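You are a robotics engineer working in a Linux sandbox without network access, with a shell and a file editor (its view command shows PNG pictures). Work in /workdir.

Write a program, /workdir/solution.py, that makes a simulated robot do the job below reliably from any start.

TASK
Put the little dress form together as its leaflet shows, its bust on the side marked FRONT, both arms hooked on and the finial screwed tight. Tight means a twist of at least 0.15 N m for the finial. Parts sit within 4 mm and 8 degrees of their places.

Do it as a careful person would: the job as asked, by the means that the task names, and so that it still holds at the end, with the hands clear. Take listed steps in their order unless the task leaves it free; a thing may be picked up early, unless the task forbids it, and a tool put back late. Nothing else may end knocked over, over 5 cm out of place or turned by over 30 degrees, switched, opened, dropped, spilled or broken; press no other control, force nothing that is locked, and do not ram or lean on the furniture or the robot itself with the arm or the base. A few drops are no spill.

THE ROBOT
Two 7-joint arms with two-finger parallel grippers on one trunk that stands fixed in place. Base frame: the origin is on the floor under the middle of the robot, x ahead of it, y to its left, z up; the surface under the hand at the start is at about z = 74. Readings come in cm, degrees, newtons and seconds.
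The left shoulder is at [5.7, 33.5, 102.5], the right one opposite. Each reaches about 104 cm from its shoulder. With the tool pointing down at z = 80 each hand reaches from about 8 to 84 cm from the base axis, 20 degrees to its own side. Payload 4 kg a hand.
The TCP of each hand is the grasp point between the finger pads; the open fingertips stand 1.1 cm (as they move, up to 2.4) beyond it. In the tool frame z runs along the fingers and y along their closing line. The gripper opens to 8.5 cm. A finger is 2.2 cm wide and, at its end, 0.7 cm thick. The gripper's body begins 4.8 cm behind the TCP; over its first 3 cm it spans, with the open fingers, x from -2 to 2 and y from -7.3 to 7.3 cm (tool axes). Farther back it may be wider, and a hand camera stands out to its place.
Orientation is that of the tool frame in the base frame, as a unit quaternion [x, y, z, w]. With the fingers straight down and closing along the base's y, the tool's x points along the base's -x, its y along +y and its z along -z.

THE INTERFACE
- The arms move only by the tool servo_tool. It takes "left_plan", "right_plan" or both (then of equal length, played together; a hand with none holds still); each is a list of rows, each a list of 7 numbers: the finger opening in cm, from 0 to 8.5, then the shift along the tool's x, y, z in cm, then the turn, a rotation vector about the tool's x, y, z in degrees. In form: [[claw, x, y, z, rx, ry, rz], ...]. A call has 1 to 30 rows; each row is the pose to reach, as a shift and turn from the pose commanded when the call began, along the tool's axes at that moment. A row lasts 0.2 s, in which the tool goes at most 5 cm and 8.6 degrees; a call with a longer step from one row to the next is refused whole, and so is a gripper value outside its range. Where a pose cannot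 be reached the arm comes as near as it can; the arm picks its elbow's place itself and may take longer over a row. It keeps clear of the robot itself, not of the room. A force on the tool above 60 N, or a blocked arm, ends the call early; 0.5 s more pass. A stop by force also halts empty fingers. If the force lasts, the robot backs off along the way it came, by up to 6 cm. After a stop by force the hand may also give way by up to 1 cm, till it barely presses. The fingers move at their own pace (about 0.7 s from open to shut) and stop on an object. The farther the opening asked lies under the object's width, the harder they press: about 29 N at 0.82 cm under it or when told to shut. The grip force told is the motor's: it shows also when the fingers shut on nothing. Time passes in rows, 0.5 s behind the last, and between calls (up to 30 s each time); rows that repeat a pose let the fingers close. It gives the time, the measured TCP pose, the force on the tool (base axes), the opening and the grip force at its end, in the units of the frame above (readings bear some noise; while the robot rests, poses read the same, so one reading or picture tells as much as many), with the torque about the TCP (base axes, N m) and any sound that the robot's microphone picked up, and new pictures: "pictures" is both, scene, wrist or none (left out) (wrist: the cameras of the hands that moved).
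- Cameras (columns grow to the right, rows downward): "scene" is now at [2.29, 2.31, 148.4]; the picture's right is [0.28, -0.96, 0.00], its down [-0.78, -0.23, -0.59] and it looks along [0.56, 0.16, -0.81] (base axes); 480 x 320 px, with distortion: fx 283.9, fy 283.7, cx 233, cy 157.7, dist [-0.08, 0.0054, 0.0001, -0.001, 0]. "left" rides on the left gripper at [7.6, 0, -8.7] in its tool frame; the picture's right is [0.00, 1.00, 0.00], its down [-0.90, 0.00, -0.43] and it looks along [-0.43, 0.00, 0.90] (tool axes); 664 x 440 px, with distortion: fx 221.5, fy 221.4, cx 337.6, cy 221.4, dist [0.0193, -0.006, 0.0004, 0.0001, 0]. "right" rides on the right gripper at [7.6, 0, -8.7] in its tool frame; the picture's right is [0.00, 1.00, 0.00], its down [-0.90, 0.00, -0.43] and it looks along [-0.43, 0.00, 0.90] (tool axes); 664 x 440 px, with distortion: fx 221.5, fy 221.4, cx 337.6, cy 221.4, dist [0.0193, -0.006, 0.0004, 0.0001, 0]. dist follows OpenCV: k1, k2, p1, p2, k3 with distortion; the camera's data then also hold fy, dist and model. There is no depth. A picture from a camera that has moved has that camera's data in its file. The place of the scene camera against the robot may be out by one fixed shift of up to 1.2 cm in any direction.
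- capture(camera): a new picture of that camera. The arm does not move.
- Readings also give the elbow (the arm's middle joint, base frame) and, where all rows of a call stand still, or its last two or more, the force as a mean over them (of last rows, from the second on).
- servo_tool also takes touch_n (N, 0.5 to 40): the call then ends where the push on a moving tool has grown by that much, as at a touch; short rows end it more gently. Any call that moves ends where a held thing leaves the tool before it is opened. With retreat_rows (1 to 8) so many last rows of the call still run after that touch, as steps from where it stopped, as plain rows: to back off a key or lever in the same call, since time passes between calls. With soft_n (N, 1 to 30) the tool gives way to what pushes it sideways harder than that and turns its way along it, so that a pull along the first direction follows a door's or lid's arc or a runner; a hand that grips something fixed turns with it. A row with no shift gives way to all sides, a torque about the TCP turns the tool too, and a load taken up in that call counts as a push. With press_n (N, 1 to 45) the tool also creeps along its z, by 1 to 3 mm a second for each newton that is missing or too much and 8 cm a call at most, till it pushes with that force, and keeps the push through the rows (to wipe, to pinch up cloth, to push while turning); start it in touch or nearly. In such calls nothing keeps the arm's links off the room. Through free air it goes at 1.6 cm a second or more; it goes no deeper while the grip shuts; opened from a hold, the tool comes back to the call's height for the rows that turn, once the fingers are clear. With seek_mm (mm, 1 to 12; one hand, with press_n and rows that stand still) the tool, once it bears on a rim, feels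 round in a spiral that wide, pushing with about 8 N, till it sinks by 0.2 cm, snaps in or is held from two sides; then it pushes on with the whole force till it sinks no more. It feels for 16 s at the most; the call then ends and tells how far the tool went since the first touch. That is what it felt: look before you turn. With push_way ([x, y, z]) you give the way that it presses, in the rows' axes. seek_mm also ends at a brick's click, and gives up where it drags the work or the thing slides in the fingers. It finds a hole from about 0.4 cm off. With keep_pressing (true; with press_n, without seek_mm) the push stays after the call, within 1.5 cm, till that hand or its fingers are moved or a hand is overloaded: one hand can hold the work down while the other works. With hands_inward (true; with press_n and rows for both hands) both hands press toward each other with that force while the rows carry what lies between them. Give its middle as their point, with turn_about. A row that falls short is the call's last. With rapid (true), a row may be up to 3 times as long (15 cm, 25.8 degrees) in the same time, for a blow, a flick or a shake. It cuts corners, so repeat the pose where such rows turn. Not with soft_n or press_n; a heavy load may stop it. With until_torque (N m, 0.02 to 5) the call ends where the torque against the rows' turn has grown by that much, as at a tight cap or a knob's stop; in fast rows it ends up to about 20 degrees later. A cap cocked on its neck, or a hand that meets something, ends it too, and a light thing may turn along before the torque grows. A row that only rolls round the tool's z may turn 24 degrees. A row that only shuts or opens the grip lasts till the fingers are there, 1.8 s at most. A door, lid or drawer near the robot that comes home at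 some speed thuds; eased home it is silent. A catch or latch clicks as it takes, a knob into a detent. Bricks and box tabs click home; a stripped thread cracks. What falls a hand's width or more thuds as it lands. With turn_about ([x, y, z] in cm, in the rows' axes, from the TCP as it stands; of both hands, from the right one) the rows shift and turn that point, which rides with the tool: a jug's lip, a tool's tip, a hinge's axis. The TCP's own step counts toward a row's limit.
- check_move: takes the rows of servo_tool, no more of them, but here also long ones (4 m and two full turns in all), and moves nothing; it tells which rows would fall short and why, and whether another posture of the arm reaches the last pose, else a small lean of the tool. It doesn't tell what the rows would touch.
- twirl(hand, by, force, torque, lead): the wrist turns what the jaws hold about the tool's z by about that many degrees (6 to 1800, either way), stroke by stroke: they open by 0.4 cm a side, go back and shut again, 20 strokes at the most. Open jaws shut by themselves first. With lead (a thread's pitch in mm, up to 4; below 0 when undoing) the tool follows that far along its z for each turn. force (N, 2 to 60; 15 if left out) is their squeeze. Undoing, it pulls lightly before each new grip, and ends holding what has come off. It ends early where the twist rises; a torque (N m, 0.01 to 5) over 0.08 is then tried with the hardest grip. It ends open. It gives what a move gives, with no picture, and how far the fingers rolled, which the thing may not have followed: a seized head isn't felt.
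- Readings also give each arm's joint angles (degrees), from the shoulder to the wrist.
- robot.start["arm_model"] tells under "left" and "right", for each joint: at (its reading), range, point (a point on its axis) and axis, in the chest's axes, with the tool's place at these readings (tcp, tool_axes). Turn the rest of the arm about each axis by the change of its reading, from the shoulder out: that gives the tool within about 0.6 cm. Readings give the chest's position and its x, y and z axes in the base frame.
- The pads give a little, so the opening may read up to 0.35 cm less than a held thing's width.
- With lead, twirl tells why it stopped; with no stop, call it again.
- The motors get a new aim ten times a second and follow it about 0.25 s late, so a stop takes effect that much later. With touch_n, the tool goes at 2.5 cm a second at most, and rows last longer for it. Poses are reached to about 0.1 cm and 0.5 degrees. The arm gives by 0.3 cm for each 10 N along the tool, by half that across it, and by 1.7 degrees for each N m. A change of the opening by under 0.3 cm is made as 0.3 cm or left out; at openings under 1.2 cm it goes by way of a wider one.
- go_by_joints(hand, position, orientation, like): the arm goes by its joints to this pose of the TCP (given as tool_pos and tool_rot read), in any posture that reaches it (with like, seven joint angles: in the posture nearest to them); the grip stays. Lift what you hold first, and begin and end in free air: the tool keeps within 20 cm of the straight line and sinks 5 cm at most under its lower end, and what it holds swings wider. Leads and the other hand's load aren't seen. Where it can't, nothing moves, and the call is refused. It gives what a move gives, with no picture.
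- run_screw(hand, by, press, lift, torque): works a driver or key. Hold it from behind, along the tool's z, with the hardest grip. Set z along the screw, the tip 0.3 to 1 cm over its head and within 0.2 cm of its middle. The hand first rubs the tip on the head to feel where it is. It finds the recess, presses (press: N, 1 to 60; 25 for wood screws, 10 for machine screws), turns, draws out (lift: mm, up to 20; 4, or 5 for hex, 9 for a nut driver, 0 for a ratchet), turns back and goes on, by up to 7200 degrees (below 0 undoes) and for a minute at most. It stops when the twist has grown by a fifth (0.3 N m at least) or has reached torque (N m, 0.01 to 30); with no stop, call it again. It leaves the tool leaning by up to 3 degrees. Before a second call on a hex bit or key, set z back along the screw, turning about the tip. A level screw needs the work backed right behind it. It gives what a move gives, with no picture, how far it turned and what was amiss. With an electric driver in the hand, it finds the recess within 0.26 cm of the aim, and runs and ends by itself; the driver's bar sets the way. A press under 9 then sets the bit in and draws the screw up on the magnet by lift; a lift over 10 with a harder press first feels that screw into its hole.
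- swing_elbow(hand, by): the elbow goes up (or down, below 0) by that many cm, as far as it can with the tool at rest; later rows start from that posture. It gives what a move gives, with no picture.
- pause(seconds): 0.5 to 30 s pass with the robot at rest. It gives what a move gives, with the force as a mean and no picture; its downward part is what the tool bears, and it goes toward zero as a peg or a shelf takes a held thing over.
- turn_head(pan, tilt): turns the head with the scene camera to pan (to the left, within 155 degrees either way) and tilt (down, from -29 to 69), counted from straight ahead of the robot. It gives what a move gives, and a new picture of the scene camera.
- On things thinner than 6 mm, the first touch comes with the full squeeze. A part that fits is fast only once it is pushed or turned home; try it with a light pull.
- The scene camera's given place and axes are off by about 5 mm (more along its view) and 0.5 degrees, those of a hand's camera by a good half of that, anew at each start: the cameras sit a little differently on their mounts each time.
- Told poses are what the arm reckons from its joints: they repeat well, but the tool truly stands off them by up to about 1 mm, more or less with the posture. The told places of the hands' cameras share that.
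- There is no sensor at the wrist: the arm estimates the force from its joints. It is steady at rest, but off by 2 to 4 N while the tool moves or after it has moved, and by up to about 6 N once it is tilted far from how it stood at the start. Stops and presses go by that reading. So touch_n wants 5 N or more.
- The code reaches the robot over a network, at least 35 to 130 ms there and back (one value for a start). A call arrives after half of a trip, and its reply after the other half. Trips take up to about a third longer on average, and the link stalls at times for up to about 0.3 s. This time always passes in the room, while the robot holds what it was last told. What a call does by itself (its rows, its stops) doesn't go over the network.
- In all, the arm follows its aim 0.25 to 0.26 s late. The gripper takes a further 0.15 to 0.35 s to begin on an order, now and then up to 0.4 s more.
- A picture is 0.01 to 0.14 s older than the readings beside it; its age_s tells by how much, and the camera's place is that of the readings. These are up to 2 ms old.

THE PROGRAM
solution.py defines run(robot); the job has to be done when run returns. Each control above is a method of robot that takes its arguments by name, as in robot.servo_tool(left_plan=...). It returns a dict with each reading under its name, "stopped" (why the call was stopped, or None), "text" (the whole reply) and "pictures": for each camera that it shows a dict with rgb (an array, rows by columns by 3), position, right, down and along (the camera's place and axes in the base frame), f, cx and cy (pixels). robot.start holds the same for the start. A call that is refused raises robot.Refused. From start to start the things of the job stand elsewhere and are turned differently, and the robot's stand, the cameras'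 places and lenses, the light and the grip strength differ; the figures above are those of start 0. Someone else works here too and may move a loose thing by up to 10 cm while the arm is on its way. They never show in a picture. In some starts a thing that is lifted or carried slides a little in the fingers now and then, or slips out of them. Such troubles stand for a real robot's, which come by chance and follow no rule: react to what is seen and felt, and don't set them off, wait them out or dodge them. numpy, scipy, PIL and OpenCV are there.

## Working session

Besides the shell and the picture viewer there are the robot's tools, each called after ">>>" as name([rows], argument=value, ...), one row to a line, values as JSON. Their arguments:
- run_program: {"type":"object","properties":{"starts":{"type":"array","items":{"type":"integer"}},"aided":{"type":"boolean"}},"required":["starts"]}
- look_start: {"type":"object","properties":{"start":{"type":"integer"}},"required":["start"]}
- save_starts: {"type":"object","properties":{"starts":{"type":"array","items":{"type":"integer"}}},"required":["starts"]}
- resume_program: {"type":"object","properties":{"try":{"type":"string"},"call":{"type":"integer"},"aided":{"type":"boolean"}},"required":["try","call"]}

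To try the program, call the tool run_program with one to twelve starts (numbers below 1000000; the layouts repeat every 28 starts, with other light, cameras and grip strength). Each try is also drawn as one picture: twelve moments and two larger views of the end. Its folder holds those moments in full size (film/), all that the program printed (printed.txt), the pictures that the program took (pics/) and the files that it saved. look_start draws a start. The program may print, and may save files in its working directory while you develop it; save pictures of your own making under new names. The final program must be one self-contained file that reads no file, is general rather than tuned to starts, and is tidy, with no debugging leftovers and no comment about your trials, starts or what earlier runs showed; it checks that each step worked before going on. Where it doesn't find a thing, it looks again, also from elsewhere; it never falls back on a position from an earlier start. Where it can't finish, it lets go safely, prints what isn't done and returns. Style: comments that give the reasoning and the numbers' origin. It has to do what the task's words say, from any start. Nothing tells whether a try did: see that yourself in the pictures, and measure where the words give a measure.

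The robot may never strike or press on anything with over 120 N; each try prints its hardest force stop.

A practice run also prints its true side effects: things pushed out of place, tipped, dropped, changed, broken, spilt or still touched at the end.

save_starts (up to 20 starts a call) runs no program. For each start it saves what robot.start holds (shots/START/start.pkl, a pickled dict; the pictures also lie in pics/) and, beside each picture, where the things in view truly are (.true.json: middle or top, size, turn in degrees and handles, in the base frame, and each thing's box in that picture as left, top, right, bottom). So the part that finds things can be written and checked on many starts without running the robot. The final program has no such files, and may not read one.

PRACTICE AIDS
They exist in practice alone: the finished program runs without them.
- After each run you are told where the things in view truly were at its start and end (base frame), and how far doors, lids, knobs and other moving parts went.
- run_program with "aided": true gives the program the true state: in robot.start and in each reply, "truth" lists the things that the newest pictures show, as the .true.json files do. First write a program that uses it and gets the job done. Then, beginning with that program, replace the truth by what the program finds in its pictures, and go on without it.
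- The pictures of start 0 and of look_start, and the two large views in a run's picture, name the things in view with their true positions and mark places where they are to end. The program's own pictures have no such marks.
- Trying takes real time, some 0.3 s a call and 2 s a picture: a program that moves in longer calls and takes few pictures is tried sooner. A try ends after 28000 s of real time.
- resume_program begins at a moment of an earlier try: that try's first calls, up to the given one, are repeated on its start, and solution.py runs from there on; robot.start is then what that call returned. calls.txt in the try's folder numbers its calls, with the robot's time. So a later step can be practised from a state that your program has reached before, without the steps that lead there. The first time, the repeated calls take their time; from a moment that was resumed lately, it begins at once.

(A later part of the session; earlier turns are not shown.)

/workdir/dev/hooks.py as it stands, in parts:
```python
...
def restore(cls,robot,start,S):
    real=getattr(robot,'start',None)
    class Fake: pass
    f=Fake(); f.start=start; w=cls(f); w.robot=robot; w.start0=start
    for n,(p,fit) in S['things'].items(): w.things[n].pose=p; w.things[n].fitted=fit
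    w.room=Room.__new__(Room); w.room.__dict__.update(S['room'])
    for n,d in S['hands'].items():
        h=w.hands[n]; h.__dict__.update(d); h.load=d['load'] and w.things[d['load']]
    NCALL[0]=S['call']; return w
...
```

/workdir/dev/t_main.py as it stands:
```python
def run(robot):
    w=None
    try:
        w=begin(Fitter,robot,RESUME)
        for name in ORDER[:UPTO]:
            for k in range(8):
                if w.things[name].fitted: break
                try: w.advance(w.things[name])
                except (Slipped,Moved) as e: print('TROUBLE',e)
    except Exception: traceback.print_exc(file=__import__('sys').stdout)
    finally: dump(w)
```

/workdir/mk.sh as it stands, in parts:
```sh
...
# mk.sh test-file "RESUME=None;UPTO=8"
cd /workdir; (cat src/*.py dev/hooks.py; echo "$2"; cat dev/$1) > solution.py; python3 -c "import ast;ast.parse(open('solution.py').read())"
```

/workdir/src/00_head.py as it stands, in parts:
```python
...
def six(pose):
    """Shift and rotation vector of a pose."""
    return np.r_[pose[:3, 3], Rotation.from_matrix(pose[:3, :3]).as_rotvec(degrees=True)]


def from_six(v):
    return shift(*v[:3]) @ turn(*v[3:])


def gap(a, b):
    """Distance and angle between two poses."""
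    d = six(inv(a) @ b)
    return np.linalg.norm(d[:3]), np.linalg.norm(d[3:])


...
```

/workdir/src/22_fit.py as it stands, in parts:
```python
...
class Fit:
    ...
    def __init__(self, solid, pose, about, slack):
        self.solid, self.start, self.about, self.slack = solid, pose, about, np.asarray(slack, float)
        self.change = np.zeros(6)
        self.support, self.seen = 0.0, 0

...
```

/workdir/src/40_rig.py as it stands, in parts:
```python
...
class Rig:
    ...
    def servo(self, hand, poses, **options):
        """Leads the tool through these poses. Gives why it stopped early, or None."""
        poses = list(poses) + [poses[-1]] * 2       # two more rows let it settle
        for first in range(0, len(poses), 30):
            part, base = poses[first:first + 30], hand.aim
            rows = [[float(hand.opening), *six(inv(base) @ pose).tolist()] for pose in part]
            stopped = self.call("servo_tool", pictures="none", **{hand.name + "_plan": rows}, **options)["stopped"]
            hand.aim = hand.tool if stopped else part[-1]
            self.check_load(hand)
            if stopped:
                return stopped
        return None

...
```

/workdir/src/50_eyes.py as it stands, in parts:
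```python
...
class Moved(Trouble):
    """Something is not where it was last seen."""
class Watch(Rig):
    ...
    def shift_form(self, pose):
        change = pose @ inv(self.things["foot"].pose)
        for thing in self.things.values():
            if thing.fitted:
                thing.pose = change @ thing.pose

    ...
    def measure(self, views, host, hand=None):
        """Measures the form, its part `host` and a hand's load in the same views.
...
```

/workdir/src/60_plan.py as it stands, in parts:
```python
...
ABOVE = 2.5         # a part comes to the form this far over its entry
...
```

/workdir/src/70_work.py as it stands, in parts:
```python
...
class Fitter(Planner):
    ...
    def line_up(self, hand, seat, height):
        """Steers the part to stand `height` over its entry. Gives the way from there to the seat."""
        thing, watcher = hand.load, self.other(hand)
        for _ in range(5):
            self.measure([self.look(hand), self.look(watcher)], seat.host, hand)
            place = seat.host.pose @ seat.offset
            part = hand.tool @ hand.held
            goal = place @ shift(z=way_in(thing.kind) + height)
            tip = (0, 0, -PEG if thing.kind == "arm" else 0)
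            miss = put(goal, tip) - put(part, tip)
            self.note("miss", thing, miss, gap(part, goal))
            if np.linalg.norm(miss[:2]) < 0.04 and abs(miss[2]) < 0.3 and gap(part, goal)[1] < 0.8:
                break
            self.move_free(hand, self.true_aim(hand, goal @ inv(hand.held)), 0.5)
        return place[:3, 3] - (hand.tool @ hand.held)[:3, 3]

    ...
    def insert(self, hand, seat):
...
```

```bash
cd /workdir; grep -v "in hand\|form foot" runs/012_start12/printed.txt | cut -c1-190 | sed -n 20,200p
```

```text
{'left': array([ 0.17,  0.15, -0.97,  0.23, -0.13,  0.26]), 'right': array([ 0.33, -0.02,  0.1 ,  0.19, -0.11, -0.34])} back 83.5999999999998 left 59.60000000000193 6198
== state 30: pole
[30 t=57 cpu=96] pick pole right G(w1.0 c0.0 True)
[31 t=88 cpu=96] go_to right <[42.4 14.6 82.4] head 38 tilt 50 cam up>
  [36|v10] recheck pole: sup 0.92/187 ch [ 0.12  0.01  0.02 -0.    0.02 -0.02] [43.31 15.32 75.35] tilt 95.1 yaw 37.4 | err [-0.09 -0.08  0.05] true yaw -52.0 tilt 95
== state 42: pole
[42 t=111 cpu=97] insert right Seat(foot 180)
[42 t=111 cpu=97] go_to right <[62.   0.  91.8] head -0 tilt 45 cam down>
[46 t=132 cpu=102] go_to left <[61.5  7.7 80.1] head -75 tilt 50 cam down>
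  [52|v13] host foot: sup 0.71/325 ch [ 0.01  0.    0.01 -0.05  0.07 -0.02] [63.53 -0.04 75.35] tilt 0.1 yaw 179.9 | err [ 0.03 -0.04  0.05] true yaw -90.0 tilt 0
  [52|v13] load pole: sup 0.82/235 ch [-0.01 -0.    0.08 -0.01 -0.45 -0.06] [63.66  0.01 90.67] tilt 0.2 yaw 0.0 | err [0.06 0.01 0.07] true yaw 90.0 tilt 0
  [52] miss pole: [-0.18 -0.04 -1.63] [1.64 0.21]
  [55|v15] host foot: sup 0.71/363 ch [ 0.01  0.    0.01 -0.02  0.02 -0.02] [63.49 -0.03 75.37] tilt 0.1 yaw 180.0 | err [-0.01 -0.03  0.07] true yaw -90.0 tilt 0
  [55|v15] load pole: sup 0.83/261 ch [ 0.   -0.01  0.05  0.05  0.08 -0.1 ] [63.5  -0.05 89.03] tilt 0.2 yaw 0.2 | err [-0.    0.05  0.03] true yaw 90.0 tilt 0
  [55] miss pole: [-0.03  0.04  0.05] [0.07 0.28]
  [58|v17] host foot: sup 0.71/364 ch [ 0.    0.   -0.   -0.03 -0.04 -0.03] [63.52 -0.04 75.37] tilt 0.1 yaw 179.9 | err [ 0.02 -0.04  0.07] true yaw -90.0 tilt 0
  [58|v17] load pole: sup 0.80/262 ch [-0.    0.    0.01 -0.07  0.08  0.04] [63.43 -0.06 89.09] tilt 0.1 yaw 0.1 | err [0.03 0.04 0.09] true yaw 90.0 tilt 0
  [58] miss pole: [ 0.07  0.03 -0.03] [0.08 0.25]
  [61|v19] host foot: sup 0.73/366 ch [ 0.    0.   -0.   -0.01 -0.02 -0.01] [63.5  -0.05 75.35] tilt 0.1 yaw 180.0 | err [-0.   -0.05  0.05] true yaw -90.0 tilt 0
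  [61|v19] load pole: sup 0.79/264 ch [ 0.   -0.   -0.01  0.03  0.01 -0.06] [63.51 -0.07 89.05] tilt 0.4 yaw -0.3 | err [0.01 0.03 0.05] true yaw 90.0 tilt 1
  [61] miss pole: [-0.02 -0.06  0.01] [0.07 0.39]
  [64|v21] host foot: sup 0.72/363 ch [ 0.    0.    0.   -0.02 -0.02 -0.02] [63.5  -0.04 75.36] tilt 0.1 yaw 179.9 | err [-0.   -0.04  0.06] true yaw -90.0 tilt 0
  [64|v21] load pole: sup 0.81/263 ch [ 0.    0.    0.01 -0.02  0.05 -0.05] [63.52 -0.07 89.02] tilt 0.0 yaw -0.0 | err [0.02 0.03 0.02] true yaw 90.0 tilt 0
  [64] miss pole: [-0.02  0.01  0.03] [0.04 0.12]
  [66] lowered pole: 0.05 [-2.5  2.6  7.1]
  [67] pressed pole: 87.56 [-3.   2.4 14.1]
  [72|v23] host pole: sup 0.85/272 ch [-0.01  0.01  0.01  0.1  -0.03  0.03] [63.5  -0.   86.43] tilt 0.0 yaw -179.4 | err [ 0.   -0.    0.03] true yaw 90.0 tilt 0
== state 72: hip
[72 t=170 cpu=110] pick hip left G(w5.3 c0.7 False)
[73 t=175 cpu=110] go_to left <[76.  12.8 83.3] head -81 tilt 20 cam up>
  [78|v24] recheck hip: sup 0.90/127 ch [-0.06 -0.02  0.01  0.    0.   -0.48] [75.99 12.63 76.3 ] tilt 0.0 yaw 9.0 | err [-0.01  0.03  0.  ] true yaw -81.0 tilt 0
== state 84: hip
[84 t=199 cpu=114] put_down left <[51. 28. 74.] head 0 tilt 180 cam down>
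[84 t=199 cpu=114] go_to left <[51.  28.2 83.4] head -88 tilt 21 cam up>
  [85] go_by_joints stopped: stopped (left hand): the held thing left the tool; the commanded pose is now the measured one {'left': array([ 1. , -0.9,  3.5]), 'right': array([-1.1,  3.6,  0.
TROUBLE the hip has slipped out of the left hand
== state 85: hip
[85 t=203 cpu=115] find_lost
[86 t=205 cpu=115] go_to left <[ 50.  20. 102.] head 90 tilt 0 cam down>
[89 t=209 cpu=115] go_to left <[ 67.  27. 100.] head 0 tilt 25 cam up>
[92 t=216 cpu=116] go_to left <[ 66.   6. 104.] head 0 tilt 30 cam up>
[95 t=220 cpu=116] go_to left <[ 52.  16. 100.] head 180 tilt 0 cam down>
[98 t=224 cpu=117] park left
[100 t=228 cpu=117] go_to right <[ 50. -20. 102.] head -90 tilt 0 cam down>
[105 t=237 cpu=118] go_to right <[ 67. -27. 100.] head 0 tilt 25 cam up>
[108 t=244 cpu=119] go_to right <[ 66.  -6. 104.] head 0 tilt 30 cam up>
[111 t=248 cpu=119] go_to right <[52. -8. 96.] head -180 tilt 0 cam down>
[114 t=251 cpu=120] park right
[116 t=256 cpu=133] pick hip left G(w5.3 c0.0 False)
[117 t=270 cpu=133] go_to left <[72.9 15.1 83.1] head 34 tilt 0 cam down>
  [121|v34] recheck hip: sup 0.71/133 ch [-0.07 -0.02  0.02  0.   -0.    0.54] [72.83 15.13 76.31] tilt 0.0 yaw 11.5 | err [-0.07  0.03  0.01] true yaw -79.0 tilt 0
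== state 127: hip
[127 t=289 cpu=136] put_down left <[44. 14. 74.] head 0 tilt 180 cam down>
[127 t=289 cpu=136] go_to left <[43.9 14.  83.1] head 2 tilt 1 cam up>
  [135|v36] recheck hip: sup 0.72/132 ch [-0.2  -0.03  0.02  0.   -0.    0.52] [43.84 13.93 76.23] tilt 0.2 yaw 90.7 | err [-0.06  0.03 -0.07] true yaw -1.0 tilt 0
  [135|v36] recheck cap: sup 0.00/0 ch [0. 0. 0. 0. 0. 0.] [60.88 13.87 74.46] tilt 0.0 yaw -0.0 | err [-0.02  0.07 -0.04] true yaw -131.0 tilt 0
== state 135: hip
[135 t=310 cpu=137] pick hip right G(w5.3 c0.0 True)
[136 t=312 cpu=137] go_to right <[43.  13.9 83.1] head 1 tilt 44 cam down>
[136 t=312 cpu=137] park left
  [143|v37] recheck hip: sup 0.69/164 ch [ 0.21 -0.03  0.05  0.   -0.    0.28] [44.06 13.9  76.27] tilt 0.2 yaw 91.0 | err [ 0.16  0.   -0.03] true yaw -1.0 tilt 0
== state 149: hip
[149 t=337 cpu=139] insert right Seat(pole 0)
[149 t=337 cpu=139] go_to right <[ 63.5  -0.7 103.1] head 90 tilt 44 cam down>
[154 t=361 cpu=147] go_to left <[49.9  0.  99.4] head 0 tilt 50 cam down>
  [159|v40] host pole: sup 0.74/279 ch [ 0.    0.    0.    0.03  0.04 -0.03] [63.62 -0.05 86.41] tilt 0.1 yaw 179.8 | err [ 0.12 -0.05  0.01] true yaw 90.0 tilt 0
  [159|v40] load hip: sup 0.65/222 ch [ 0.07 -0.01 -0.04 -0.25  0.21  0.11] [ 63.57  -0.1  102.79] tilt 0.5 yaw -179.3 | err [0.07 0.   0.09] true yaw 89.0 tilt 0
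  [159] miss hip: [ 0.07  0.05 -1.68] [1.68 1.01]
  [162|v42] host pole: sup 0.83/277 ch [-0.01 -0.02 -0.    0.03  0.06 -0.05] [63.62 -0.03 86.4 ] tilt 0.1 yaw 179.7 | err [ 0.12 -0.03 -0.  ] true yaw 90.0 tilt 0
  [162|v42] load hip: sup 0.67/237 ch [-0.02 -0.01  0.02 -0.08  0.14  0.09] [ 63.59   0.03 101.09] tilt 0.4 yaw 179.8 | err [0.09 0.03 0.09] true yaw 88.0 tilt 0
  [162] miss hip: [-0.   -0.03  0.01] [0.03 0.32]
  [166] lowered hip: 0.01 [-1.7  2.5  8.9]
  [167] pressed hip: 83.59 [-3.8  1.6 17.5]
  [172|v44] host hip: sup 0.81/180 ch [ 0.02  0.01  0.01 -0.01  0.01 -0.29] [63.57  0.   83.34] tilt 0.2 yaw 179.8 | err [-0.03  0.    0.04] true yaw 89.0 tilt 0
== state 172: waist
[172 t=400 cpu=151] pick waist left G(w4.4 c0.0 True)
[173 t=402 cpu=151] go_to left <[74.6 -0.4 81.7] head -76 tilt 44 cam down>
  [180|v45] recheck waist: sup 0.01/128 ch [ 0.02 -0.01  0.    0.    0.    0.03] [74.7  -0.89 75.34] tilt 0.0 yaw 14.2 | err [0.4  7.21 0.04] true yaw -78.0 tilt 0
  [180|v45] recheck cap: sup 0.00/0 ch [0. 0. 0. 0. 0. 0.] [60.88 13.87 74.46] tilt 0.0 yaw -0.0 | err [-0.02  0.07 -0.04] true yaw -131.0 tilt 0
TROUBLE the waist is no longer where it lay
== state 180: waist
[180 t=423 cpu=157] find_lost
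[181 t=424 cpu=157] go_to left <[ 50.  20. 102.] head 90 tilt 0 cam down>
[187 t=442 cpu=160] go_to left <[ 67.  27. 100.] head 0 tilt 25 cam up>
[190 t=448 cpu=160] go_to left <[ 66.   6. 104.] head 0 tilt 30 cam up>
[193 t=453 cpu=161] go_to left <[52.  8. 96.] head 180 tilt 0 cam down>
[196 t=456 cpu=161] park left
[199 t=462 cpu=162] go_to right <[ 50. -20. 102.] head -90 tilt 0 cam down>
[204 t=474 cpu=163] go_to right <[ 67. -27. 100.] head 0 tilt 25 cam up>
[207 t=481 cpu=163] go_to right <[ 66.  -6. 104.] head 0 tilt 30 cam up>
[210 t=486 cpu=164] go_to right <[52. -8. 96.] head -180 tilt 0 cam down>
[213 t=489 cpu=164] park right
[215 t=494 cpu=178] pick waist right G(w4.4 c0.7 False)
[216 t=508 cpu=178] go_to right <[74.3 -8.  81.7] head 101 tilt 20 cam up>
  [221|v54] recheck waist: sup 0.80/125 ch [-0.   -0.11  0.01 -0.   -0.    0.82] [74.32 -8.16 75.31] tilt 0.0 yaw 11.7 | err [ 0.02 -0.06  0.01] true yaw -78.0 tilt 0
  [221|v54] recheck finial: sup 0.00/0 ch [0. 0. 0. 0. 0. 0.] [ 65.09 -28.12  75.39] tilt 0.0 yaw 0.0 | err [ 0.09 -0.02 -0.01] true yaw 154.0 tilt 0
== state 227: waist
[227 t=528 cpu=180] put_down right <[44. 14. 74.] head 0 tilt 180 cam down>
[227 t=528 cpu=180] go_to right <[43.9 14.  81.7] head 150 tilt 20 cam up>
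  [237|v56] recheck bust: sup 0.55/8 ch [-0.01 -0.04  0.   -0.    0.    0.08] [47.78 -1.13 77.97] tilt 0.0 yaw 19.8 | err [-0.02 -0.03 -0.03] true yaw 110.0 tilt 0
  [237|v56] recheck waist: sup 0.79/125 ch [ 0.   -0.01  0.   -0.   -0.   -0.08] [44.   14.04 75.35] tilt 0.2 yaw 60.1 | err [ 0.1  -0.06  0.05] true yaw -30.0 tilt 0
  [237|v56] recheck cap: sup 0.00/0 ch [0. 0. 0. 0. 0. 0.] [60.88 13.87 74.46] tilt 0.0 yaw -0.0 | err [-0.02  0.07 -0.04] true yaw -131.0 tilt 0
== state 237: waist
[237 t=553 cpu=185] pick waist right G(w4.4 c0.0 True)
[238 t=556 cpu=185] go_to right <[43.6 14.3 81.7] head -30 tilt 44 cam down>
[238 t=556 cpu=185] park left
  [244|v57] recheck waist: sup 0.80/139 ch [-0.03  0.03 -0.01  0.    0.   -0.27] [43.97 14.08 75.35] tilt 0.2 yaw 59.8 | err [ 0.07 -0.02  0.05] true yaw -30.0 tilt 0
== state 250: waist
[250 t=579 cpu=188] insert right Seat(pole 0)
[250 t=579 cpu=188] go_to right <[ 63.6  -0.5 103.1] head 90 tilt 44 cam down>
[255 t=598 cpu=193] go_to left <[50.   0.  99.4] head 0 tilt 50 cam down>
  [260|v60] host pole: sup 0.75/200 ch [ 0.    0.    0.   -0.01  0.01 -0.03] [63.61 -0.02 86.4 ] tilt 0.2 yaw 179.5 | err [ 0.11 -0.02 -0.  ] true yaw 90.0 tilt 0
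  [260|v60] load waist: sup 0.82/159 ch [ 0.05  0.    0.06 -0.21  2.02  0.11] [ 63.56  -0.01 101.76] tilt 2.3 yaw -179.9 | err [ 0.06 -0.01  0.06] true yaw 90.0 tilt 3
  [260] miss waist: [ 0.02  0.06 -1.67] [1.67 2.28]
  [263|v62] host pole: sup 0.75/209 ch [ 0.    0.   -0.   -0.02  0.   -0.06] [63.62 -0.03 86.39] tilt 0.2 yaw 179.3 | err [ 0.12 -0.03 -0.01] true yaw 90.0 tilt 0
  [263|v62] load waist: sup 0.86/156 ch [ 0.02 -0.   -0.02 -0.1   0.21 -0.04] [ 63.59  -0.02 100.09] tilt 0.2 yaw 179.3 | err [ 0.09 -0.02  0.09] true yaw 90.0 tilt 0
  [263] miss waist: [-0.    0.01  0.01] [0.01 0.24]
  [266] lowered waist: 0.02 [-0.4  3.1 10. ]
  [267] pressed waist: 88.32 [-1.6  2.8 17.4]
  [272|v64] host waist: sup 0.88/93 ch [-0.03 -0.01  0.   -0.01 -0.01  0.22] [63.6  -0.   86.94] tilt 0.2 yaw -179.9 | err [ 0.   -0.    0.04] true yaw 90.0 tilt 0
== state 272: bust
[272 t=634 cpu=203] pick bust left G(w2.65 c0.3 True)
[273 t=643 cpu=203] go_to left <[48.1 -0.8 88.7] head -145 tilt 28 cam down>
[273 t=643 cpu=203] park right
  [279|v65] recheck bust: sup 0.78/184 ch [-0.06 -0.01  0.    0.   -0.    0.23] [47.72 -1.1  77.97] tilt 0.0 yaw 20.0 | err [-0.08  0.   -0.03] true yaw 110.0 tilt 0
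  [279|v65] recheck cap: sup 0.00/0 ch [0. 0. 0. 0. 0. 0.] [60.88 13.87 74.46] tilt 0.0 yaw -0.0 | err [-0.02  0.07 -0.04] true yaw -131.0 tilt 0
== state 285: bust
[285 t=669 cpu=205] insert left Seat(pole 0)
[285 t=669 cpu=205] go_to left <[ 62.9  -0.2 110.2] head 16 tilt 28 cam down>
[289 t=689 cpu=211] go_to right <[ 63.7 -11.2  97.3] head 90 tilt 78 cam up>
  [294|v68] host pole: sup 0.72/105 ch [-0.06 -0.02 -0.    0.06 -0.14  0.42] [63.51  0.02 86.41] tilt 0.1 yaw -179.6 | err [0.01 0.02 0.01] true yaw 90.0 tilt 0
  [294|v68] load bust: sup 0.68/399 ch [ 0.07  0.    0.26 -1.26  0.31 -1.93] [ 63.3    0.03 104.26] tilt 0.2 yaw -177.8 | err [-0.    0.03  0.06] true yaw -88.0 tilt 0
  [294] miss bust: [-0.03  0.01 -1.45] [1.45 1.86]
  [297|v70] host pole: sup 0.73/91 ch [-0.02 -0.01 -0.    0.01 -0.03  0.18] [63.55  0.06 86.41] tilt 0.2 yaw -179.5 | err [0.05 0.06 0.01] true yaw 90.0 tilt 0
  [297|v70] load bust: sup 0.66/391 ch [-0.01 -0.01  0.01 -0.11 -0.04 -0.1 ] [ 63.26   0.04 102.8 ] tilt 0.4 yaw -179.5 | err [-0.04  0.04 -0.  ] true yaw -90.0 tilt 1
  [297] miss bust: [0.06 0.07 0.02] [0.09 0.24]
  [300|v72] host pole: sup 0.74/90 ch [-0.01 -0.   -0.   -0.   -0.    0.17] [63.55  0.03 86.44] tilt 0.2 yaw -179.3 | err [0.05 0.03 0.04] true yaw 90.0 tilt 0
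  [300|v72] load bust: sup 0.68/392 ch [-0.02 -0.    0.02 -0.01  0.22  0.06] [ 63.31   0.01 102.87] tilt 0.3 yaw -179.6 | err [0.01 0.01 0.07] true yaw -90.0 tilt 0
  [300] miss bust: [-0.02  0.07  0.01] [0.07 0.34]
  [303|v74] host pole: sup 0.75/88 ch [-0.   -0.   -0.   -0.    0.01  0.22] [63.56  0.05 86.57] tilt 0.2 yaw -179.1 | err [0.06 0.05 0.17] true yaw 90.0 tilt 0
  [303|v74] load bust: sup 0.67/390 ch [ 0.    0.   -0.    0.14 -0.09 -0.01] [ 63.36   0.23 102.83] tilt 0.3 yaw -179.1 | err [0.06 0.03 0.03] true yaw -89.0 tilt 0
  [303] miss bust: [-0.06 -0.17  0.32] [0.37 0.45]
  [306|v76] host pole: sup 0.77/63 ch [ 0.   -0.01 -0.    0.02  0.    0.12] [63.58  0.04 87.3 ] tilt 0.2 yaw -178.9 | err [0.08 0.04 0.9 ] true yaw 90.0 tilt 0
  [306|v76] load bust: sup 0.68/396 ch [-0.   -0.   -0.   -0.2  -0.04 -0.04] [ 63.33   0.03 103.26] tilt 0.4 yaw -179.0 | err [ 0.03  0.03 -0.04] true yaw -89.0 tilt 1
  [306] miss bust: [0.01 0.06 1.42] [1.42 0.35]
  [310] lowered bust: -0.34 [ 0.7 -1.3  2.8]
  [311] pressed bust: 98.23 [ 1.  -1.3  2.5]
  [316|v78] host bust: sup 0.40/7 ch [-0. -0.  0.  0. -0. -0.] [63.25  0.08 96.  ] tilt 0.1 yaw -178.7 | err [-0.05  0.08  3.8 ] true yaw -89.0 tilt 0
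== state 316: arm 1
[316 t=745 cpu=222] pick arm 1 right G(w1.55 c0.0 False)
[317 t=748 cpu=222] go_to right <[ 67.  -15.8  81.7] head -100 tilt 7 cam down>
[317 t=748 cpu=222] park left
  [325|v79] recheck arm 1: sup 0.90/132 ch [ 0.02 -0.02  0.04 -0.28  0.08  0.02] [ 66.1  -15.56  74.81] tilt 88.3 yaw -100.3 | err [-0.    0.04  0.11] true yaw -84.0 tilt 88
== state 331: arm 1
[331 t=777 cpu=224] hand_over right <[49.  0. 85.] head 90 tilt 40 cam down> G(w1.8 c0.0 True)
[331 t=777 cpu=224] go_to right <[49.  0. 85.] head 90 tilt 40 cam down>
[335 t=792 cpu=228] go_to left <[53.9  8.8 90. ] head -103 tilt 51 cam down>
[349 t=814 cpu=229] park right
== state 350: arm 1
[350 t=819 cpu=230] insert left Seat(bust 180)
[350 t=819 cpu=230] go_to left <[ 63.4   7.  103.1] head -88 tilt 39 cam up>
[353 t=828 cpu=232] go_to right <[50.1  4.1 99.8] head 0 tilt 50 cam down>
  [358|v86] host bust: sup 0.00/0 ch [0. 0. 0. 0. 0. 0.] [ 61.77   0.04 123.51] tilt 0.0 yaw -179.1 | err [-1.53  0.04 31.31] true yaw -89.0 tilt 0
  [358|v86] load arm 1: sup 0.79/128 ch [-0.05 -0.02 -0.03 -0.22 -0.2  -0.27] [63.45  4.95 98.25] tilt 0.5 yaw 1.6 | err [0.05 0.05 0.05] true yaw 82.0 tilt 1
  [358] miss arm 1: [-0.87 -0.26 39.73] [48.18  0.49]
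Traceback (most recent call last):
  File "solution.py", line 1831, in run
    try: w.advance(w.things[name])
         ~~~~~~~~~^^^^^^^^^^^^^^^^
  File "solution.py", line 1808, in advance
    return _advance(self,thing)
  File "solution.py", line 1733, in advance
    self.insert(hand, best[1])
    ~~~~~~~~~~~^^^^^^^^^^^^^^^
  File "solution.py", line 1790, in g
    return f(self,*a,**k)
  File "solution.py", line 1702, in insert
    way = self.line_up(hand, seat, 0.8)
  File "solution.py", line 1686, in line_up
    self.move_free(hand, self.true_aim(hand, goal @ inv(hand.held)), 0.5)
    ~~~~~~~~~~~~~~^^^^^^^^^^^^^^^^^^^^^^^^^^^^^^^^^^^^^^^^^^^^^^^^^^^^^^^
```

View /workdir/runs/012_start12/film.png

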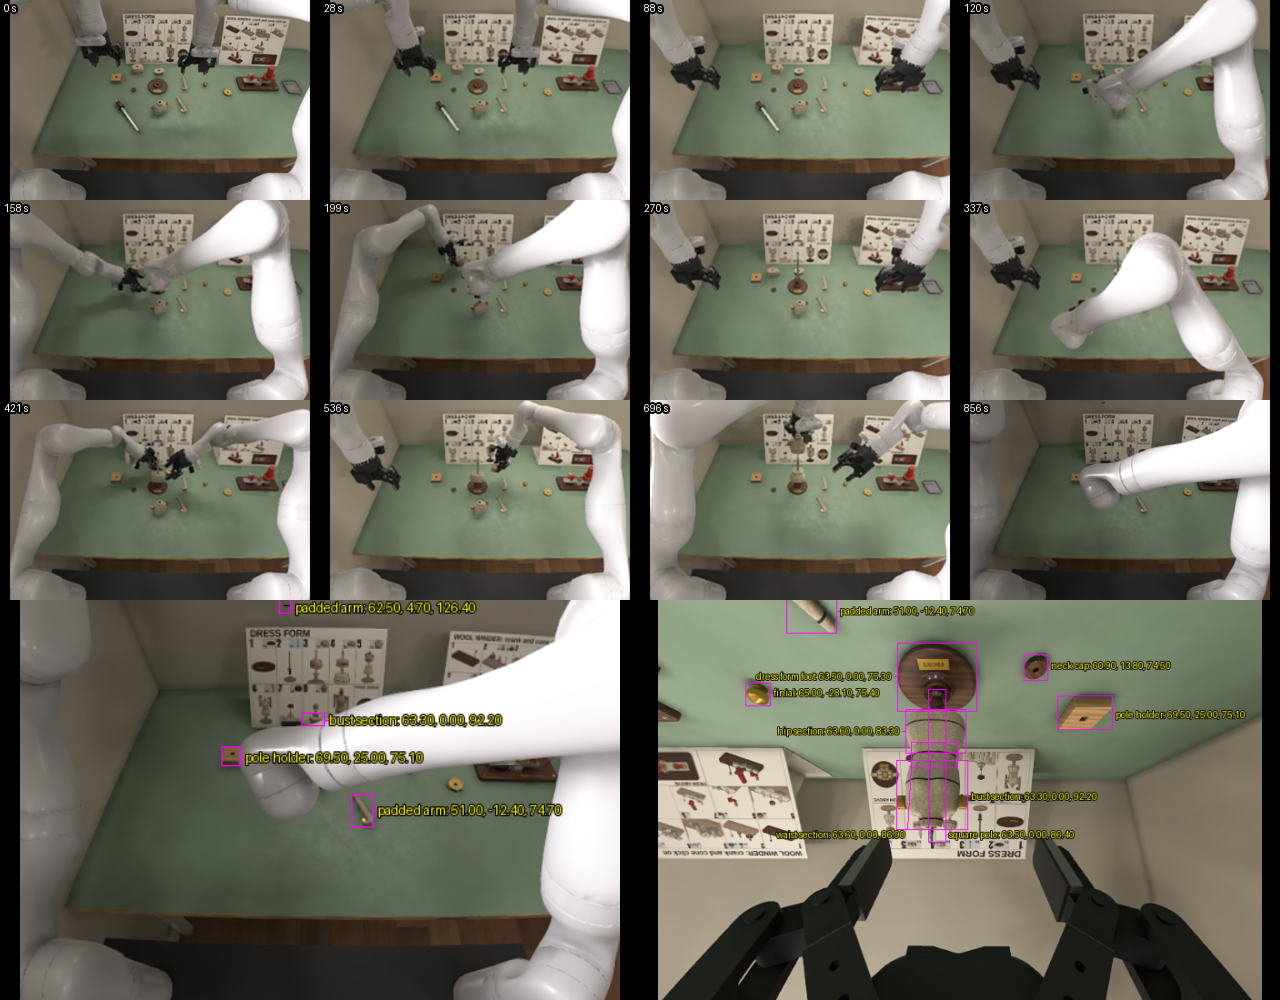

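```bash
cd /workdir && python3 - <<'E'
import sys; sys.path.insert(0,'/workdir/dev'); from ed import sub
sub('src/00_head.py','''def gap(a, b):''','''def clean(pose):
    """A pose rid of rounding errors, which would grow each time that it is fitted anew."""
    return from_six(six(pose))


def gap(a, b):''')
sub('src/22_fit.py','''        self.solid, self.start, self.about, self.slack = solid, pose, about, np.asarray(slack, float)
''','''        self.solid, self.start, self.about = solid, clean(pose), clean(about)
        self.slack = np.asarray(slack, float)
''')
sub('src/50_eyes.py','thing.pose = change @ thing.pose','thing.pose = clean(change @ thing.pose)')
sub('src/40_rig.py','''hand.aim = hand.tool if stopped else part[-1]''','''hand.aim = hand.tool if stopped else clean(part[-1])''')
sub('src/70_work.py','''        for _ in range(5):
            self.measure(''','''        for attempt in range(4):
            self.measure(''')
sub('src/70_work.py','''            if np.linalg.norm(miss[:2]) < 0.04 and abs(miss[2]) < 0.3 and gap(part, goal)[1] < 0.8:
                break
''','''            # The arm itself lands within about half a millimetre, so the demand eases as it tries.
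            if np.linalg.norm(miss[:2]) < 0.04 + 0.02 * attempt and abs(miss[2]) < 0.3 and gap(part, goal)[1] < 0.9:
                break
            if np.linalg.norm(miss) > ABOVE + 1.5:
                raise Moved(f"the {thing.name} is far off its way to the form")
''')
sub('dev/hooks.py',"w.things[n].pose=p;","w.things[n].pose=None if p is None else clean(p);")
E
./mk.sh t_main.py "RESUME=('012_start12',285);UPTO=7"
```

```text
(no output)
```

>>> resume_program(try="012_start12", call=285, aided=true)

```text
start 12: the program ran to its end; ended at 1063 s after 172 calls; force stops 0; side effects: none; picture: runs/013_start12/film.png
truly, at the start (base frame, cm): square pole middle [43.4, 15.4, 75.3], turned -52.0 degrees; hip section middle [76.0, 12.6, 76.3], turned -81.0 degrees; waist section middle [74.6, -0.9, 75.3], turned -77.0 degrees; bust section middle [47.8, -1.1, 78.0], turned 110.0 degrees; padded arm middle [51.0, -12.4, 74.7], turned -66.0 degrees; padded arm middle [66.1, -15.6, 74.7], turned -84.0 degrees; neck cap middle [60.9, 13.8, 74.5], turned -131.0 degrees; finial middle [65.0, -28.1, 75.4], turned 154.0 degrees; dress form foot middle [63.5, 0.0, 75.3], turned -90.0 degrees; pole holder middle [69.5, 25.0, 75.1], turned -90.0 degrees; broken gear middle [59.5, -40.5, 74.6], turned -90.0 degrees; crank middle [66.5, -54.2, 81.7], turned -90.0 degrees
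truly, at the end (base frame, cm): square pole middle [63.5, 0.0, 86.4], turned 89.0 degrees; hip section middle [63.5, 0.0, 83.3], turned 89.0 degrees; waist section middle [63.6, 0.0, 86.9], turned 89.0 degrees; bust section middle [63.3, 0.0, 92.2], turned -91.0 degrees; padded arm middle [63.5, -4.7, 89.5], turned -91.0 degrees; padded arm middle [63.7, 4.8, 89.5], turned 85.0 degrees; neck cap middle [63.6, 0.0, 96.7], turned -103.0 degrees; finial middle [65.0, -28.1, 75.4], turned 154.0 degrees; dress form foot middle [63.5, 0.0, 75.3], turned -90.0 degrees; pole holder middle [69.5, 25.0, 75.1], turned -90.0 degrees; dress form leaflet middle [92.4, 0.0, 87.3], turned -90.0 degrees
ch [-0.01 -0.05 -0.    0.01 -0.   -0.39] [63.58 -0.02 75.31] tilt 0.2 yaw 179.1 | err [ 0.08 -0.02  0.01] true yaw -90.0 tilt 0
  [443|v37] in hand cap: sup 0.84/94 ch [ 0.04  0.   -0.05  0.05  0.29 -0.03] [ 63.58  -0.   100.98] tilt 0.3 yaw 30.0 | err [ 0.08 -0.   -0.02] true yaw -101.0 tilt 0
  [443|v37] host pole: sup 0.59/34 ch [-0.01  0.02 -0.   -0.06 -0.05 -0.01] [63.7   0.01 86.36] tilt 0.1 yaw 179.6 | err [ 0.2   0.01 -0.04] true yaw 90.0 tilt 0
  [443|v37] load cap: sup 0.85/94 ch [ 0.07  0.01 -0.09  0.07  0.45 -0.02] [ 63.55  -0.02 101.01] tilt 0.4 yaw 29.9 | err [ 0.05 -0.02  0.01] true yaw -101.0 tilt 0
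  [443] miss cap: [ 0.16  0.05 -1.75] [1.76 0.45]
  [446|v39] form foot: sup 0.85/809 ch [-0.    0.01  0.    0.01 -0.   -0.03] [63.58 -0.02 75.31] tilt 0.1 yaw 179.1 | err [ 0.08 -0.02  0.01] true yaw -90.0 tilt 0
  [446|v39] in hand cap: sup 0.85/89 ch [-0.03  0.    0.02 -0.18  0.09  0.03] [63.74  0.01 99.28] tilt 0.6 yaw 29.9 | err [ 0.04  0.01 -0.02] true yaw -101.0 tilt 0
  [446|v39] host pole: sup 0.71/31 ch [ 0.03  0.01  0.   -0.04  0.09  0.  ] [63.65 -0.02 86.37] tilt 0.1 yaw 179.6 | err [ 0.15 -0.02 -0.03] true yaw 90.0 tilt 0
  [446|v39] load cap: sup 0.86/90 ch [-0.02  0.    0.   -0.15  0.17  0.02] [63.72  0.   99.3 ] tilt 0.7 yaw 29.9 | err [ 0.02  0.   -0.  ] true yaw -101.0 tilt 0
  [446] miss cap: [-0.08 -0.   -0.03] [0.09 0.78]
  [449|v41] form foot: sup 0.85/818 ch [-0.03  0.01  0.01  0.01 -0.    0.01] [63.61 -0.03 75.32] tilt 0.1 yaw 179.1 | err [ 0.11 -0.03  0.02] true yaw -90.0 tilt 0
  [449|v41] in hand cap: sup 0.86/90 ch [-0.01 -0.    0.03 -0.07 -0.14 -0.  ] [63.68  0.04 99.24] tilt 0.4 yaw 29.5 | err [0.08 0.04 0.04] true yaw -102.0 tilt 1
  [449|v41] host pole: sup 0.71/31 ch [ 0.02  0.01  0.   -0.03  0.06  0.01] [63.66 -0.04 86.37] tilt 0.1 yaw 179.6 | err [ 0.16 -0.04 -0.03] true yaw 90.0 tilt 0
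  [449|v41] load cap: sup 0.85/89 ch [ 0.   -0.    0.   -0.05  0.04 -0.01] [63.66  0.02 99.26] tilt 0.3 yaw 29.5 | err [0.06 0.02 0.06] true yaw -102.0 tilt 1
  [449] miss cap: [-0.03 -0.06  0.01] [0.07 0.35]
  [451] lowered cap: 0.04 [0.4 2.8 5.7]
  [452] pressed cap: 98.82 [ 0.4  2.2 13.5]
  [457|v43] form foot: sup 0.86/803 ch [ 0.04 -0.01  0.02  0.01 -0.01 -0.65] [63.58 -0.03 75.33] tilt 0.1 yaw 178.4 | err [ 0.08 -0.03  0.03] true yaw -90.0 tilt 0
  [457|v43] host cap: sup 0.86/77 ch [ 0.04 -0.    0.01 -0.    0.01  0.  ] [63.64 -0.01 96.73] tilt 0.1 yaw 29.0 | err [ 0.04 -0.01  0.03] true yaw -103.0 tilt 0
== end state 457
```

```bash
cd /workdir; grep -v "in hand\|form foot" runs/013_start12/printed.txt | cut -c1-190 | sed -n 1,100p; sed -n 284,288p runs/013_start12/calls.txt; tail -1 runs/013_start12/calls.txt
```

```text
== state 285: bust
[285 t=0 cpu=1] insert left Seat(pole 0)
[285 t=0 cpu=1] go_to left <[ 62.9  -0.2 110.2] head 16 tilt 28 cam down>
[289 t=686 cpu=4] go_to right <[ 63.7 -11.2  97.3] head 90 tilt 78 cam up>
  [294|v1] host pole: sup 0.71/105 ch [-0.06 -0.02 -0.    0.04 -0.12  0.3 ] [63.51  0.02 86.41] tilt 0.1 yaw -179.8 | err [0.01 0.02 0.01] true yaw 90.0 tilt 0
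  [294|v1] load bust: sup 0.64/396 ch [ 0.06  0.01  0.26 -1.28  0.22 -1.87] [ 63.34   0.01 104.25] tilt 0.2 yaw -177.8 | err [-0.06  0.01  0.05] true yaw -88.0 tilt 0
  [294] miss bust: [-0.08  0.02 -1.44] [1.44 1.98]
  [297|v3] host pole: sup 0.66/92 ch [-0.02 -0.01 -0.    0.03 -0.06  0.21] [63.54  0.03 86.41] tilt 0.2 yaw -179.6 | err [0.04 0.03 0.01] true yaw 90.0 tilt 0
  [297|v3] load bust: sup 0.68/392 ch [ 0.   -0.02  0.01 -0.06  0.06 -0.1 ] [ 63.24   0.03 102.83] tilt 0.4 yaw -179.7 | err [-0.06  0.03  0.03] true yaw -90.0 tilt 0
  [297] miss bust: [ 0.03  0.06 -0.02] [0.07 0.38]
  [300|v5] host pole: sup 0.68/91 ch [-0.01 -0.   -0.   -0.   -0.01  0.14] [63.54  0.05 86.4 ] tilt 0.2 yaw -179.5 | err [0.04 0.05 0.  ] true yaw 90.0 tilt 0
  [300|v5] load bust: sup 0.66/388 ch [ 0.   -0.   -0.    0.04 -0.07  0.03] [ 63.3    0.08 102.79] tilt 0.3 yaw -179.8 | err [-0.    0.08 -0.01] true yaw -90.0 tilt 0
  [300] miss bust: [ 0.01 -0.01  0.01] [0.02 0.5 ]
  [303] lowered bust: -0.02 [ 1.7 -0.5  7.4]
  [304] pressed bust: 98.16 [ 0.8 -0.1 12.7]
  [309|v7] host bust: sup 0.80/257 ch [ 0.02  0.02 -0.02 -0.02  0.04  0.23] [63.28  0.04 92.19] tilt 0.1 yaw -179.6 | err [-0.02  0.04 -0.01] true yaw -90.0 tilt 0
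== state 309: arm 1
[309 t=731 cpu=10] pick arm 1 right G(w1.55 c0.0 False)
[310 t=734 cpu=10] go_to right <[ 67.  -15.8  81.7] head -100 tilt 7 cam down>
[310 t=734 cpu=10] park left
  [317|v8] recheck arm 1: sup 0.90/133 ch [ 0.   -0.01  0.07 -0.16 -0.12  0.02] [ 66.11 -15.57  74.84] tilt 88.1 yaw -101.7 | err [0.01 0.03 0.14] true yaw -84.0 tilt 88
== state 323: arm 1
[323 t=762 cpu=12] hand_over right <[49.  0. 85.] head 90 tilt 40 cam down> G(w1.8 c0.0 True)
[323 t=762 cpu=12] go_to right <[49.  0. 85.] head 90 tilt 40 cam down>
[327 t=775 cpu=13] go_to left <[53.9  8.8 90.1] head -102 tilt 51 cam down>
[341 t=797 cpu=14] park right
== state 342: arm 1
[342 t=802 cpu=15] insert left Seat(bust 180)
[342 t=802 cpu=15] go_to left <[63.5  7.  98.2] head -90 tilt 50 cam up>
[345 t=811 cpu=16] go_to right <[56.   3.8 91.4] head 0 tilt 78 cam up>
  [351|v15] host bust: sup 0.76/292 ch [ 0.01 -0.01  0.   -0.03 -0.03  0.08] [63.25 -0.   92.19] tilt 0.1 yaw -179.7 | err [-0.05 -0.   -0.01] true yaw -90.0 tilt 0
  [351|v15] load arm 1: sup 0.85/156 ch [-0.13 -0.02 -0.03 -0.47 -0.28 -0.64] [63.45  5.03 93.35] tilt 1.0 yaw 0.6 | err [ 0.05  0.03 -0.05] true yaw 84.0 tilt 1
  [351] miss arm 1: [-0.02 -0.17 -1.59] [1.6  1.04]
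  [354|v17] host bust: sup 0.71/305 ch [ 0.01 -0.01  0.   -0.03 -0.    0.06] [63.21 -0.01 92.19] tilt 0.1 yaw -179.9 | err [-0.09 -0.01 -0.01] true yaw -90.0 tilt 0
  [354|v17] load arm 1: sup 0.90/140 ch [-0.04 -0.01  0.01 -0.09  0.11  0.03] [63.48  4.83 91.77] tilt 0.4 yaw 0.1 | err [-0.02  0.03 -0.03] true yaw 84.0 tilt 0
  [354] miss arm 1: [-0.01 -0.01 -0.02] [0.02 0.37]
  [355] lowered arm 1: -0.1 [1.  1.3 8.9]
  [356] pressed arm 1: 94.22 [ 1.   3.5 17. ]
  [361|v19] host arm 1: sup 0.89/109 ch [ 0.01 -0.01  0.   -0.13 -0.05 -0.29] [63.55  4.79 89.58] tilt 0.2 yaw -0.8 | err [-0.05 -0.01  0.08] true yaw 84.0 tilt 1
== state 361: arm 2
[361 t=842 cpu=21] pick arm 2 left G(w1.55 c0.0 False)
[362 t=846 cpu=21] go_to left <[ 51.9 -12.5  81.7] head -88 tilt 6 cam down>
[362 t=846 cpu=21] park right
  [371|v20] recheck arm 2: sup 0.91/125 ch [ 0.01 -0.06  0.02 -0.08  0.    0.1 ] [ 51.   -12.4   74.78] tilt 87.7 yaw -87.9 | err [-0.    0.    0.08] true yaw -66.0 tilt 88
== state 377: arm 2
[377 t=887 cpu=27] hand_over left <[49.  0. 85.] head -90 tilt 40 cam down> G(w1.8 c0.0 True)
[377 t=887 cpu=27] go_to left <[49.  0. 85.] head -90 tilt 40 cam down>
[380 t=898 cpu=30] go_to right <[47.8 -9.7 90.7] head 103 tilt 51 cam up>
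[394 t=918 cpu=31] park left
== state 395: arm 2
[395 t=922 cpu=31] insert right Seat(bust 0)
[395 t=922 cpu=31] go_to right <[63.4 -7.  98.3] head 89 tilt 50 cam up>
[400 t=941 cpu=32] go_to left <[55.2 -1.7 95. ] head -15 tilt 50 cam down>
  [405|v27] host bust: sup 0.81/208 ch [ 0.01  0.01 -0.    0.    0.01  0.43] [63.27 -0.03 92.18] tilt 0.1 yaw 179.3 | err [-0.03 -0.03 -0.02] true yaw -91.0 tilt 1
  [405|v27] load arm 2: sup 0.86/138 ch [-0.01 -0.02 -0.07  0.22 -0.48  0.24] [63.32 -4.96 93.45] tilt 0.6 yaw 179.4 | err [ 0.02 -0.06 -0.05] true yaw -90.0 tilt 1
  [405] miss arm 2: [ 0.12  0.06 -1.68] [1.68 0.64]
  [408|v29] host bust: sup 0.83/216 ch [ 0.01  0.    0.   -0.    0.   -0.06] [63.27 -0.02 92.19] tilt 0.1 yaw 179.1 | err [-0.03 -0.02 -0.01] true yaw -91.0 tilt 1
  [408|v29] load arm 2: sup 0.87/124 ch [-0.03  0.01  0.    0.06 -0.07  0.09] [63.53 -4.89 91.83] tilt 0.1 yaw 179.3 | err [ 0.03 -0.09 -0.07] true yaw -90.0 tilt 0
  [408] miss arm 2: [-0.08  0.03 -0.06] [0.11 0.24]
  [411|v31] host bust: sup 0.82/216 ch [ 0.01  0.    0.   -0.    0.01 -0.13] [63.29 -0.01 92.19] tilt 0.1 yaw 179.1 | err [-0.01 -0.01 -0.01] true yaw -91.0 tilt 1
  [411|v31] load arm 2: sup 0.89/123 ch [-0.   -0.    0.01  0.12 -0.07  0.12] [63.44 -4.8  91.73] tilt 0.2 yaw 179.4 | err [ 0.04 -0.1  -0.07] true yaw -90.0 tilt 0
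  [411] miss arm 2: [ 0.02 -0.06  0.05] [0.07 0.38]
  [412] lowered arm 2: -0.11 [0.9 2.9 8.5]
  [413] pressed arm 2: 94.18 [ 0.   0.7 14.2]
  [418|v33] host arm 2: sup 0.84/99 ch [ 0.01 -0.03 -0.01 -0.09 -0.   -0.12] [63.63 -4.82 89.58] tilt 0.1 yaw -179.5 | err [ 0.13 -0.12  0.08] true yaw -90.0 tilt 1
== state 418: cap
[418 t=972 cpu=38] pick cap right G(w2.8 c0.0 True)
[419 t=976 cpu=38] go_to right <[60.8 13.9 81.7] head 0 tilt 15 cam down>
[419 t=976 cpu=38] park left
  [427|v34] recheck cap: sup 0.90/59 ch [ 0.11 -0.08  0.    0.   -0.   -0.  ] [60.99 13.79 74.47] tilt 0.0 yaw -0.0 | err [ 0.09 -0.01 -0.03] true yaw -131.0 tilt 0
== state 433: cap
[433 t=1011 cpu=45] insert right Seat(pole -150)
[433 t=1011 cpu=45] go_to right <[ 63.6   0.  103.1] head 29 tilt 15 cam down>
[437 t=1023 cpu=49] go_to left <[57.6  6.1 99.2] head -45 tilt 50 cam down>
  [443|v37] host pole: sup 0.59/34 ch [-0.01  0.02 -0.   -0.06 -0.05 -0.01] [63.7   0.01 86.36] tilt 0.1 yaw 179.6 | err [ 0.2   0.01 -0.04] true yaw 90.0 tilt 0
  [443|v37] load cap: sup 0.85/94 ch [ 0.07  0.01 -0.09  0.07  0.45 -0.02] [ 63.55  -0.02 101.01] tilt 0.4 yaw 29.9 | err [ 0.05 -0.02  0.01] true yaw -101.0 tilt 0
  [443] miss cap: [ 0.16  0.05 -1.75] [1.76 0.45]
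  [446|v39] host pole: sup 0.71/31 ch [ 0.03  0.01  0.   -0.04  0.09  0.  ] [63.65 -0.02 86.37] tilt 0.1 yaw 179.6 | err [ 0.15 -0.02 -0.03] true yaw 90.0 tilt 0
  [446|v39] load cap: sup 0.86/90 ch [-0.02  0.    0.   -0.15  0.17  0.02] [63.72  0.   99.3 ] tilt 0.7 yaw 29.9 | err [ 0.02  0.   -0.  ] true yaw -101.0 tilt 0
  [446] miss cap: [-0.08 -0.   -0.03] [0.09 0.78]
  [449|v41] host pole: sup 0.71/31 ch [ 0.02  0.01  0.   -0.03  0.06  0.01] [63.66 -0.04 86.37] tilt 0.1 yaw 179.6 | err [ 0.16 -0.04 -0.03] true yaw 90.0 tilt 0
  [449|v41] load cap: sup 0.85/89 ch [ 0.   -0.    0.   -0.05  0.04 -0.01] [63.66  0.02 99.26] tilt 0.3 yaw 29.5 | err [0.06 0.02 0.06] true yaw -102.0 tilt 1
  [449] miss cap: [-0.03 -0.06  0.01] [0.07 0.35]
  [451] lowered cap: 0.04 [0.4 2.8 5.7]
  [452] pressed cap: 98.82 [ 0.4  2.2 13.5]
  [457|v43] host cap: sup 0.86/77 ch [ 0.04 -0.    0.01 -0.    0.01  0.  ] [63.64 -0.01 96.73] tilt 0.1 yaw 29.0 | err [ 0.04 -0.01  0.03] true yaw -103.0 tilt 0
== end state 457
284 668.8 s servo_tool
285 669.0 s capture
286 673.8 s go_by_joints
287 678.9 s go_by_joints
288 684.0 s go_by_joints
457 1062.9 s capture
```

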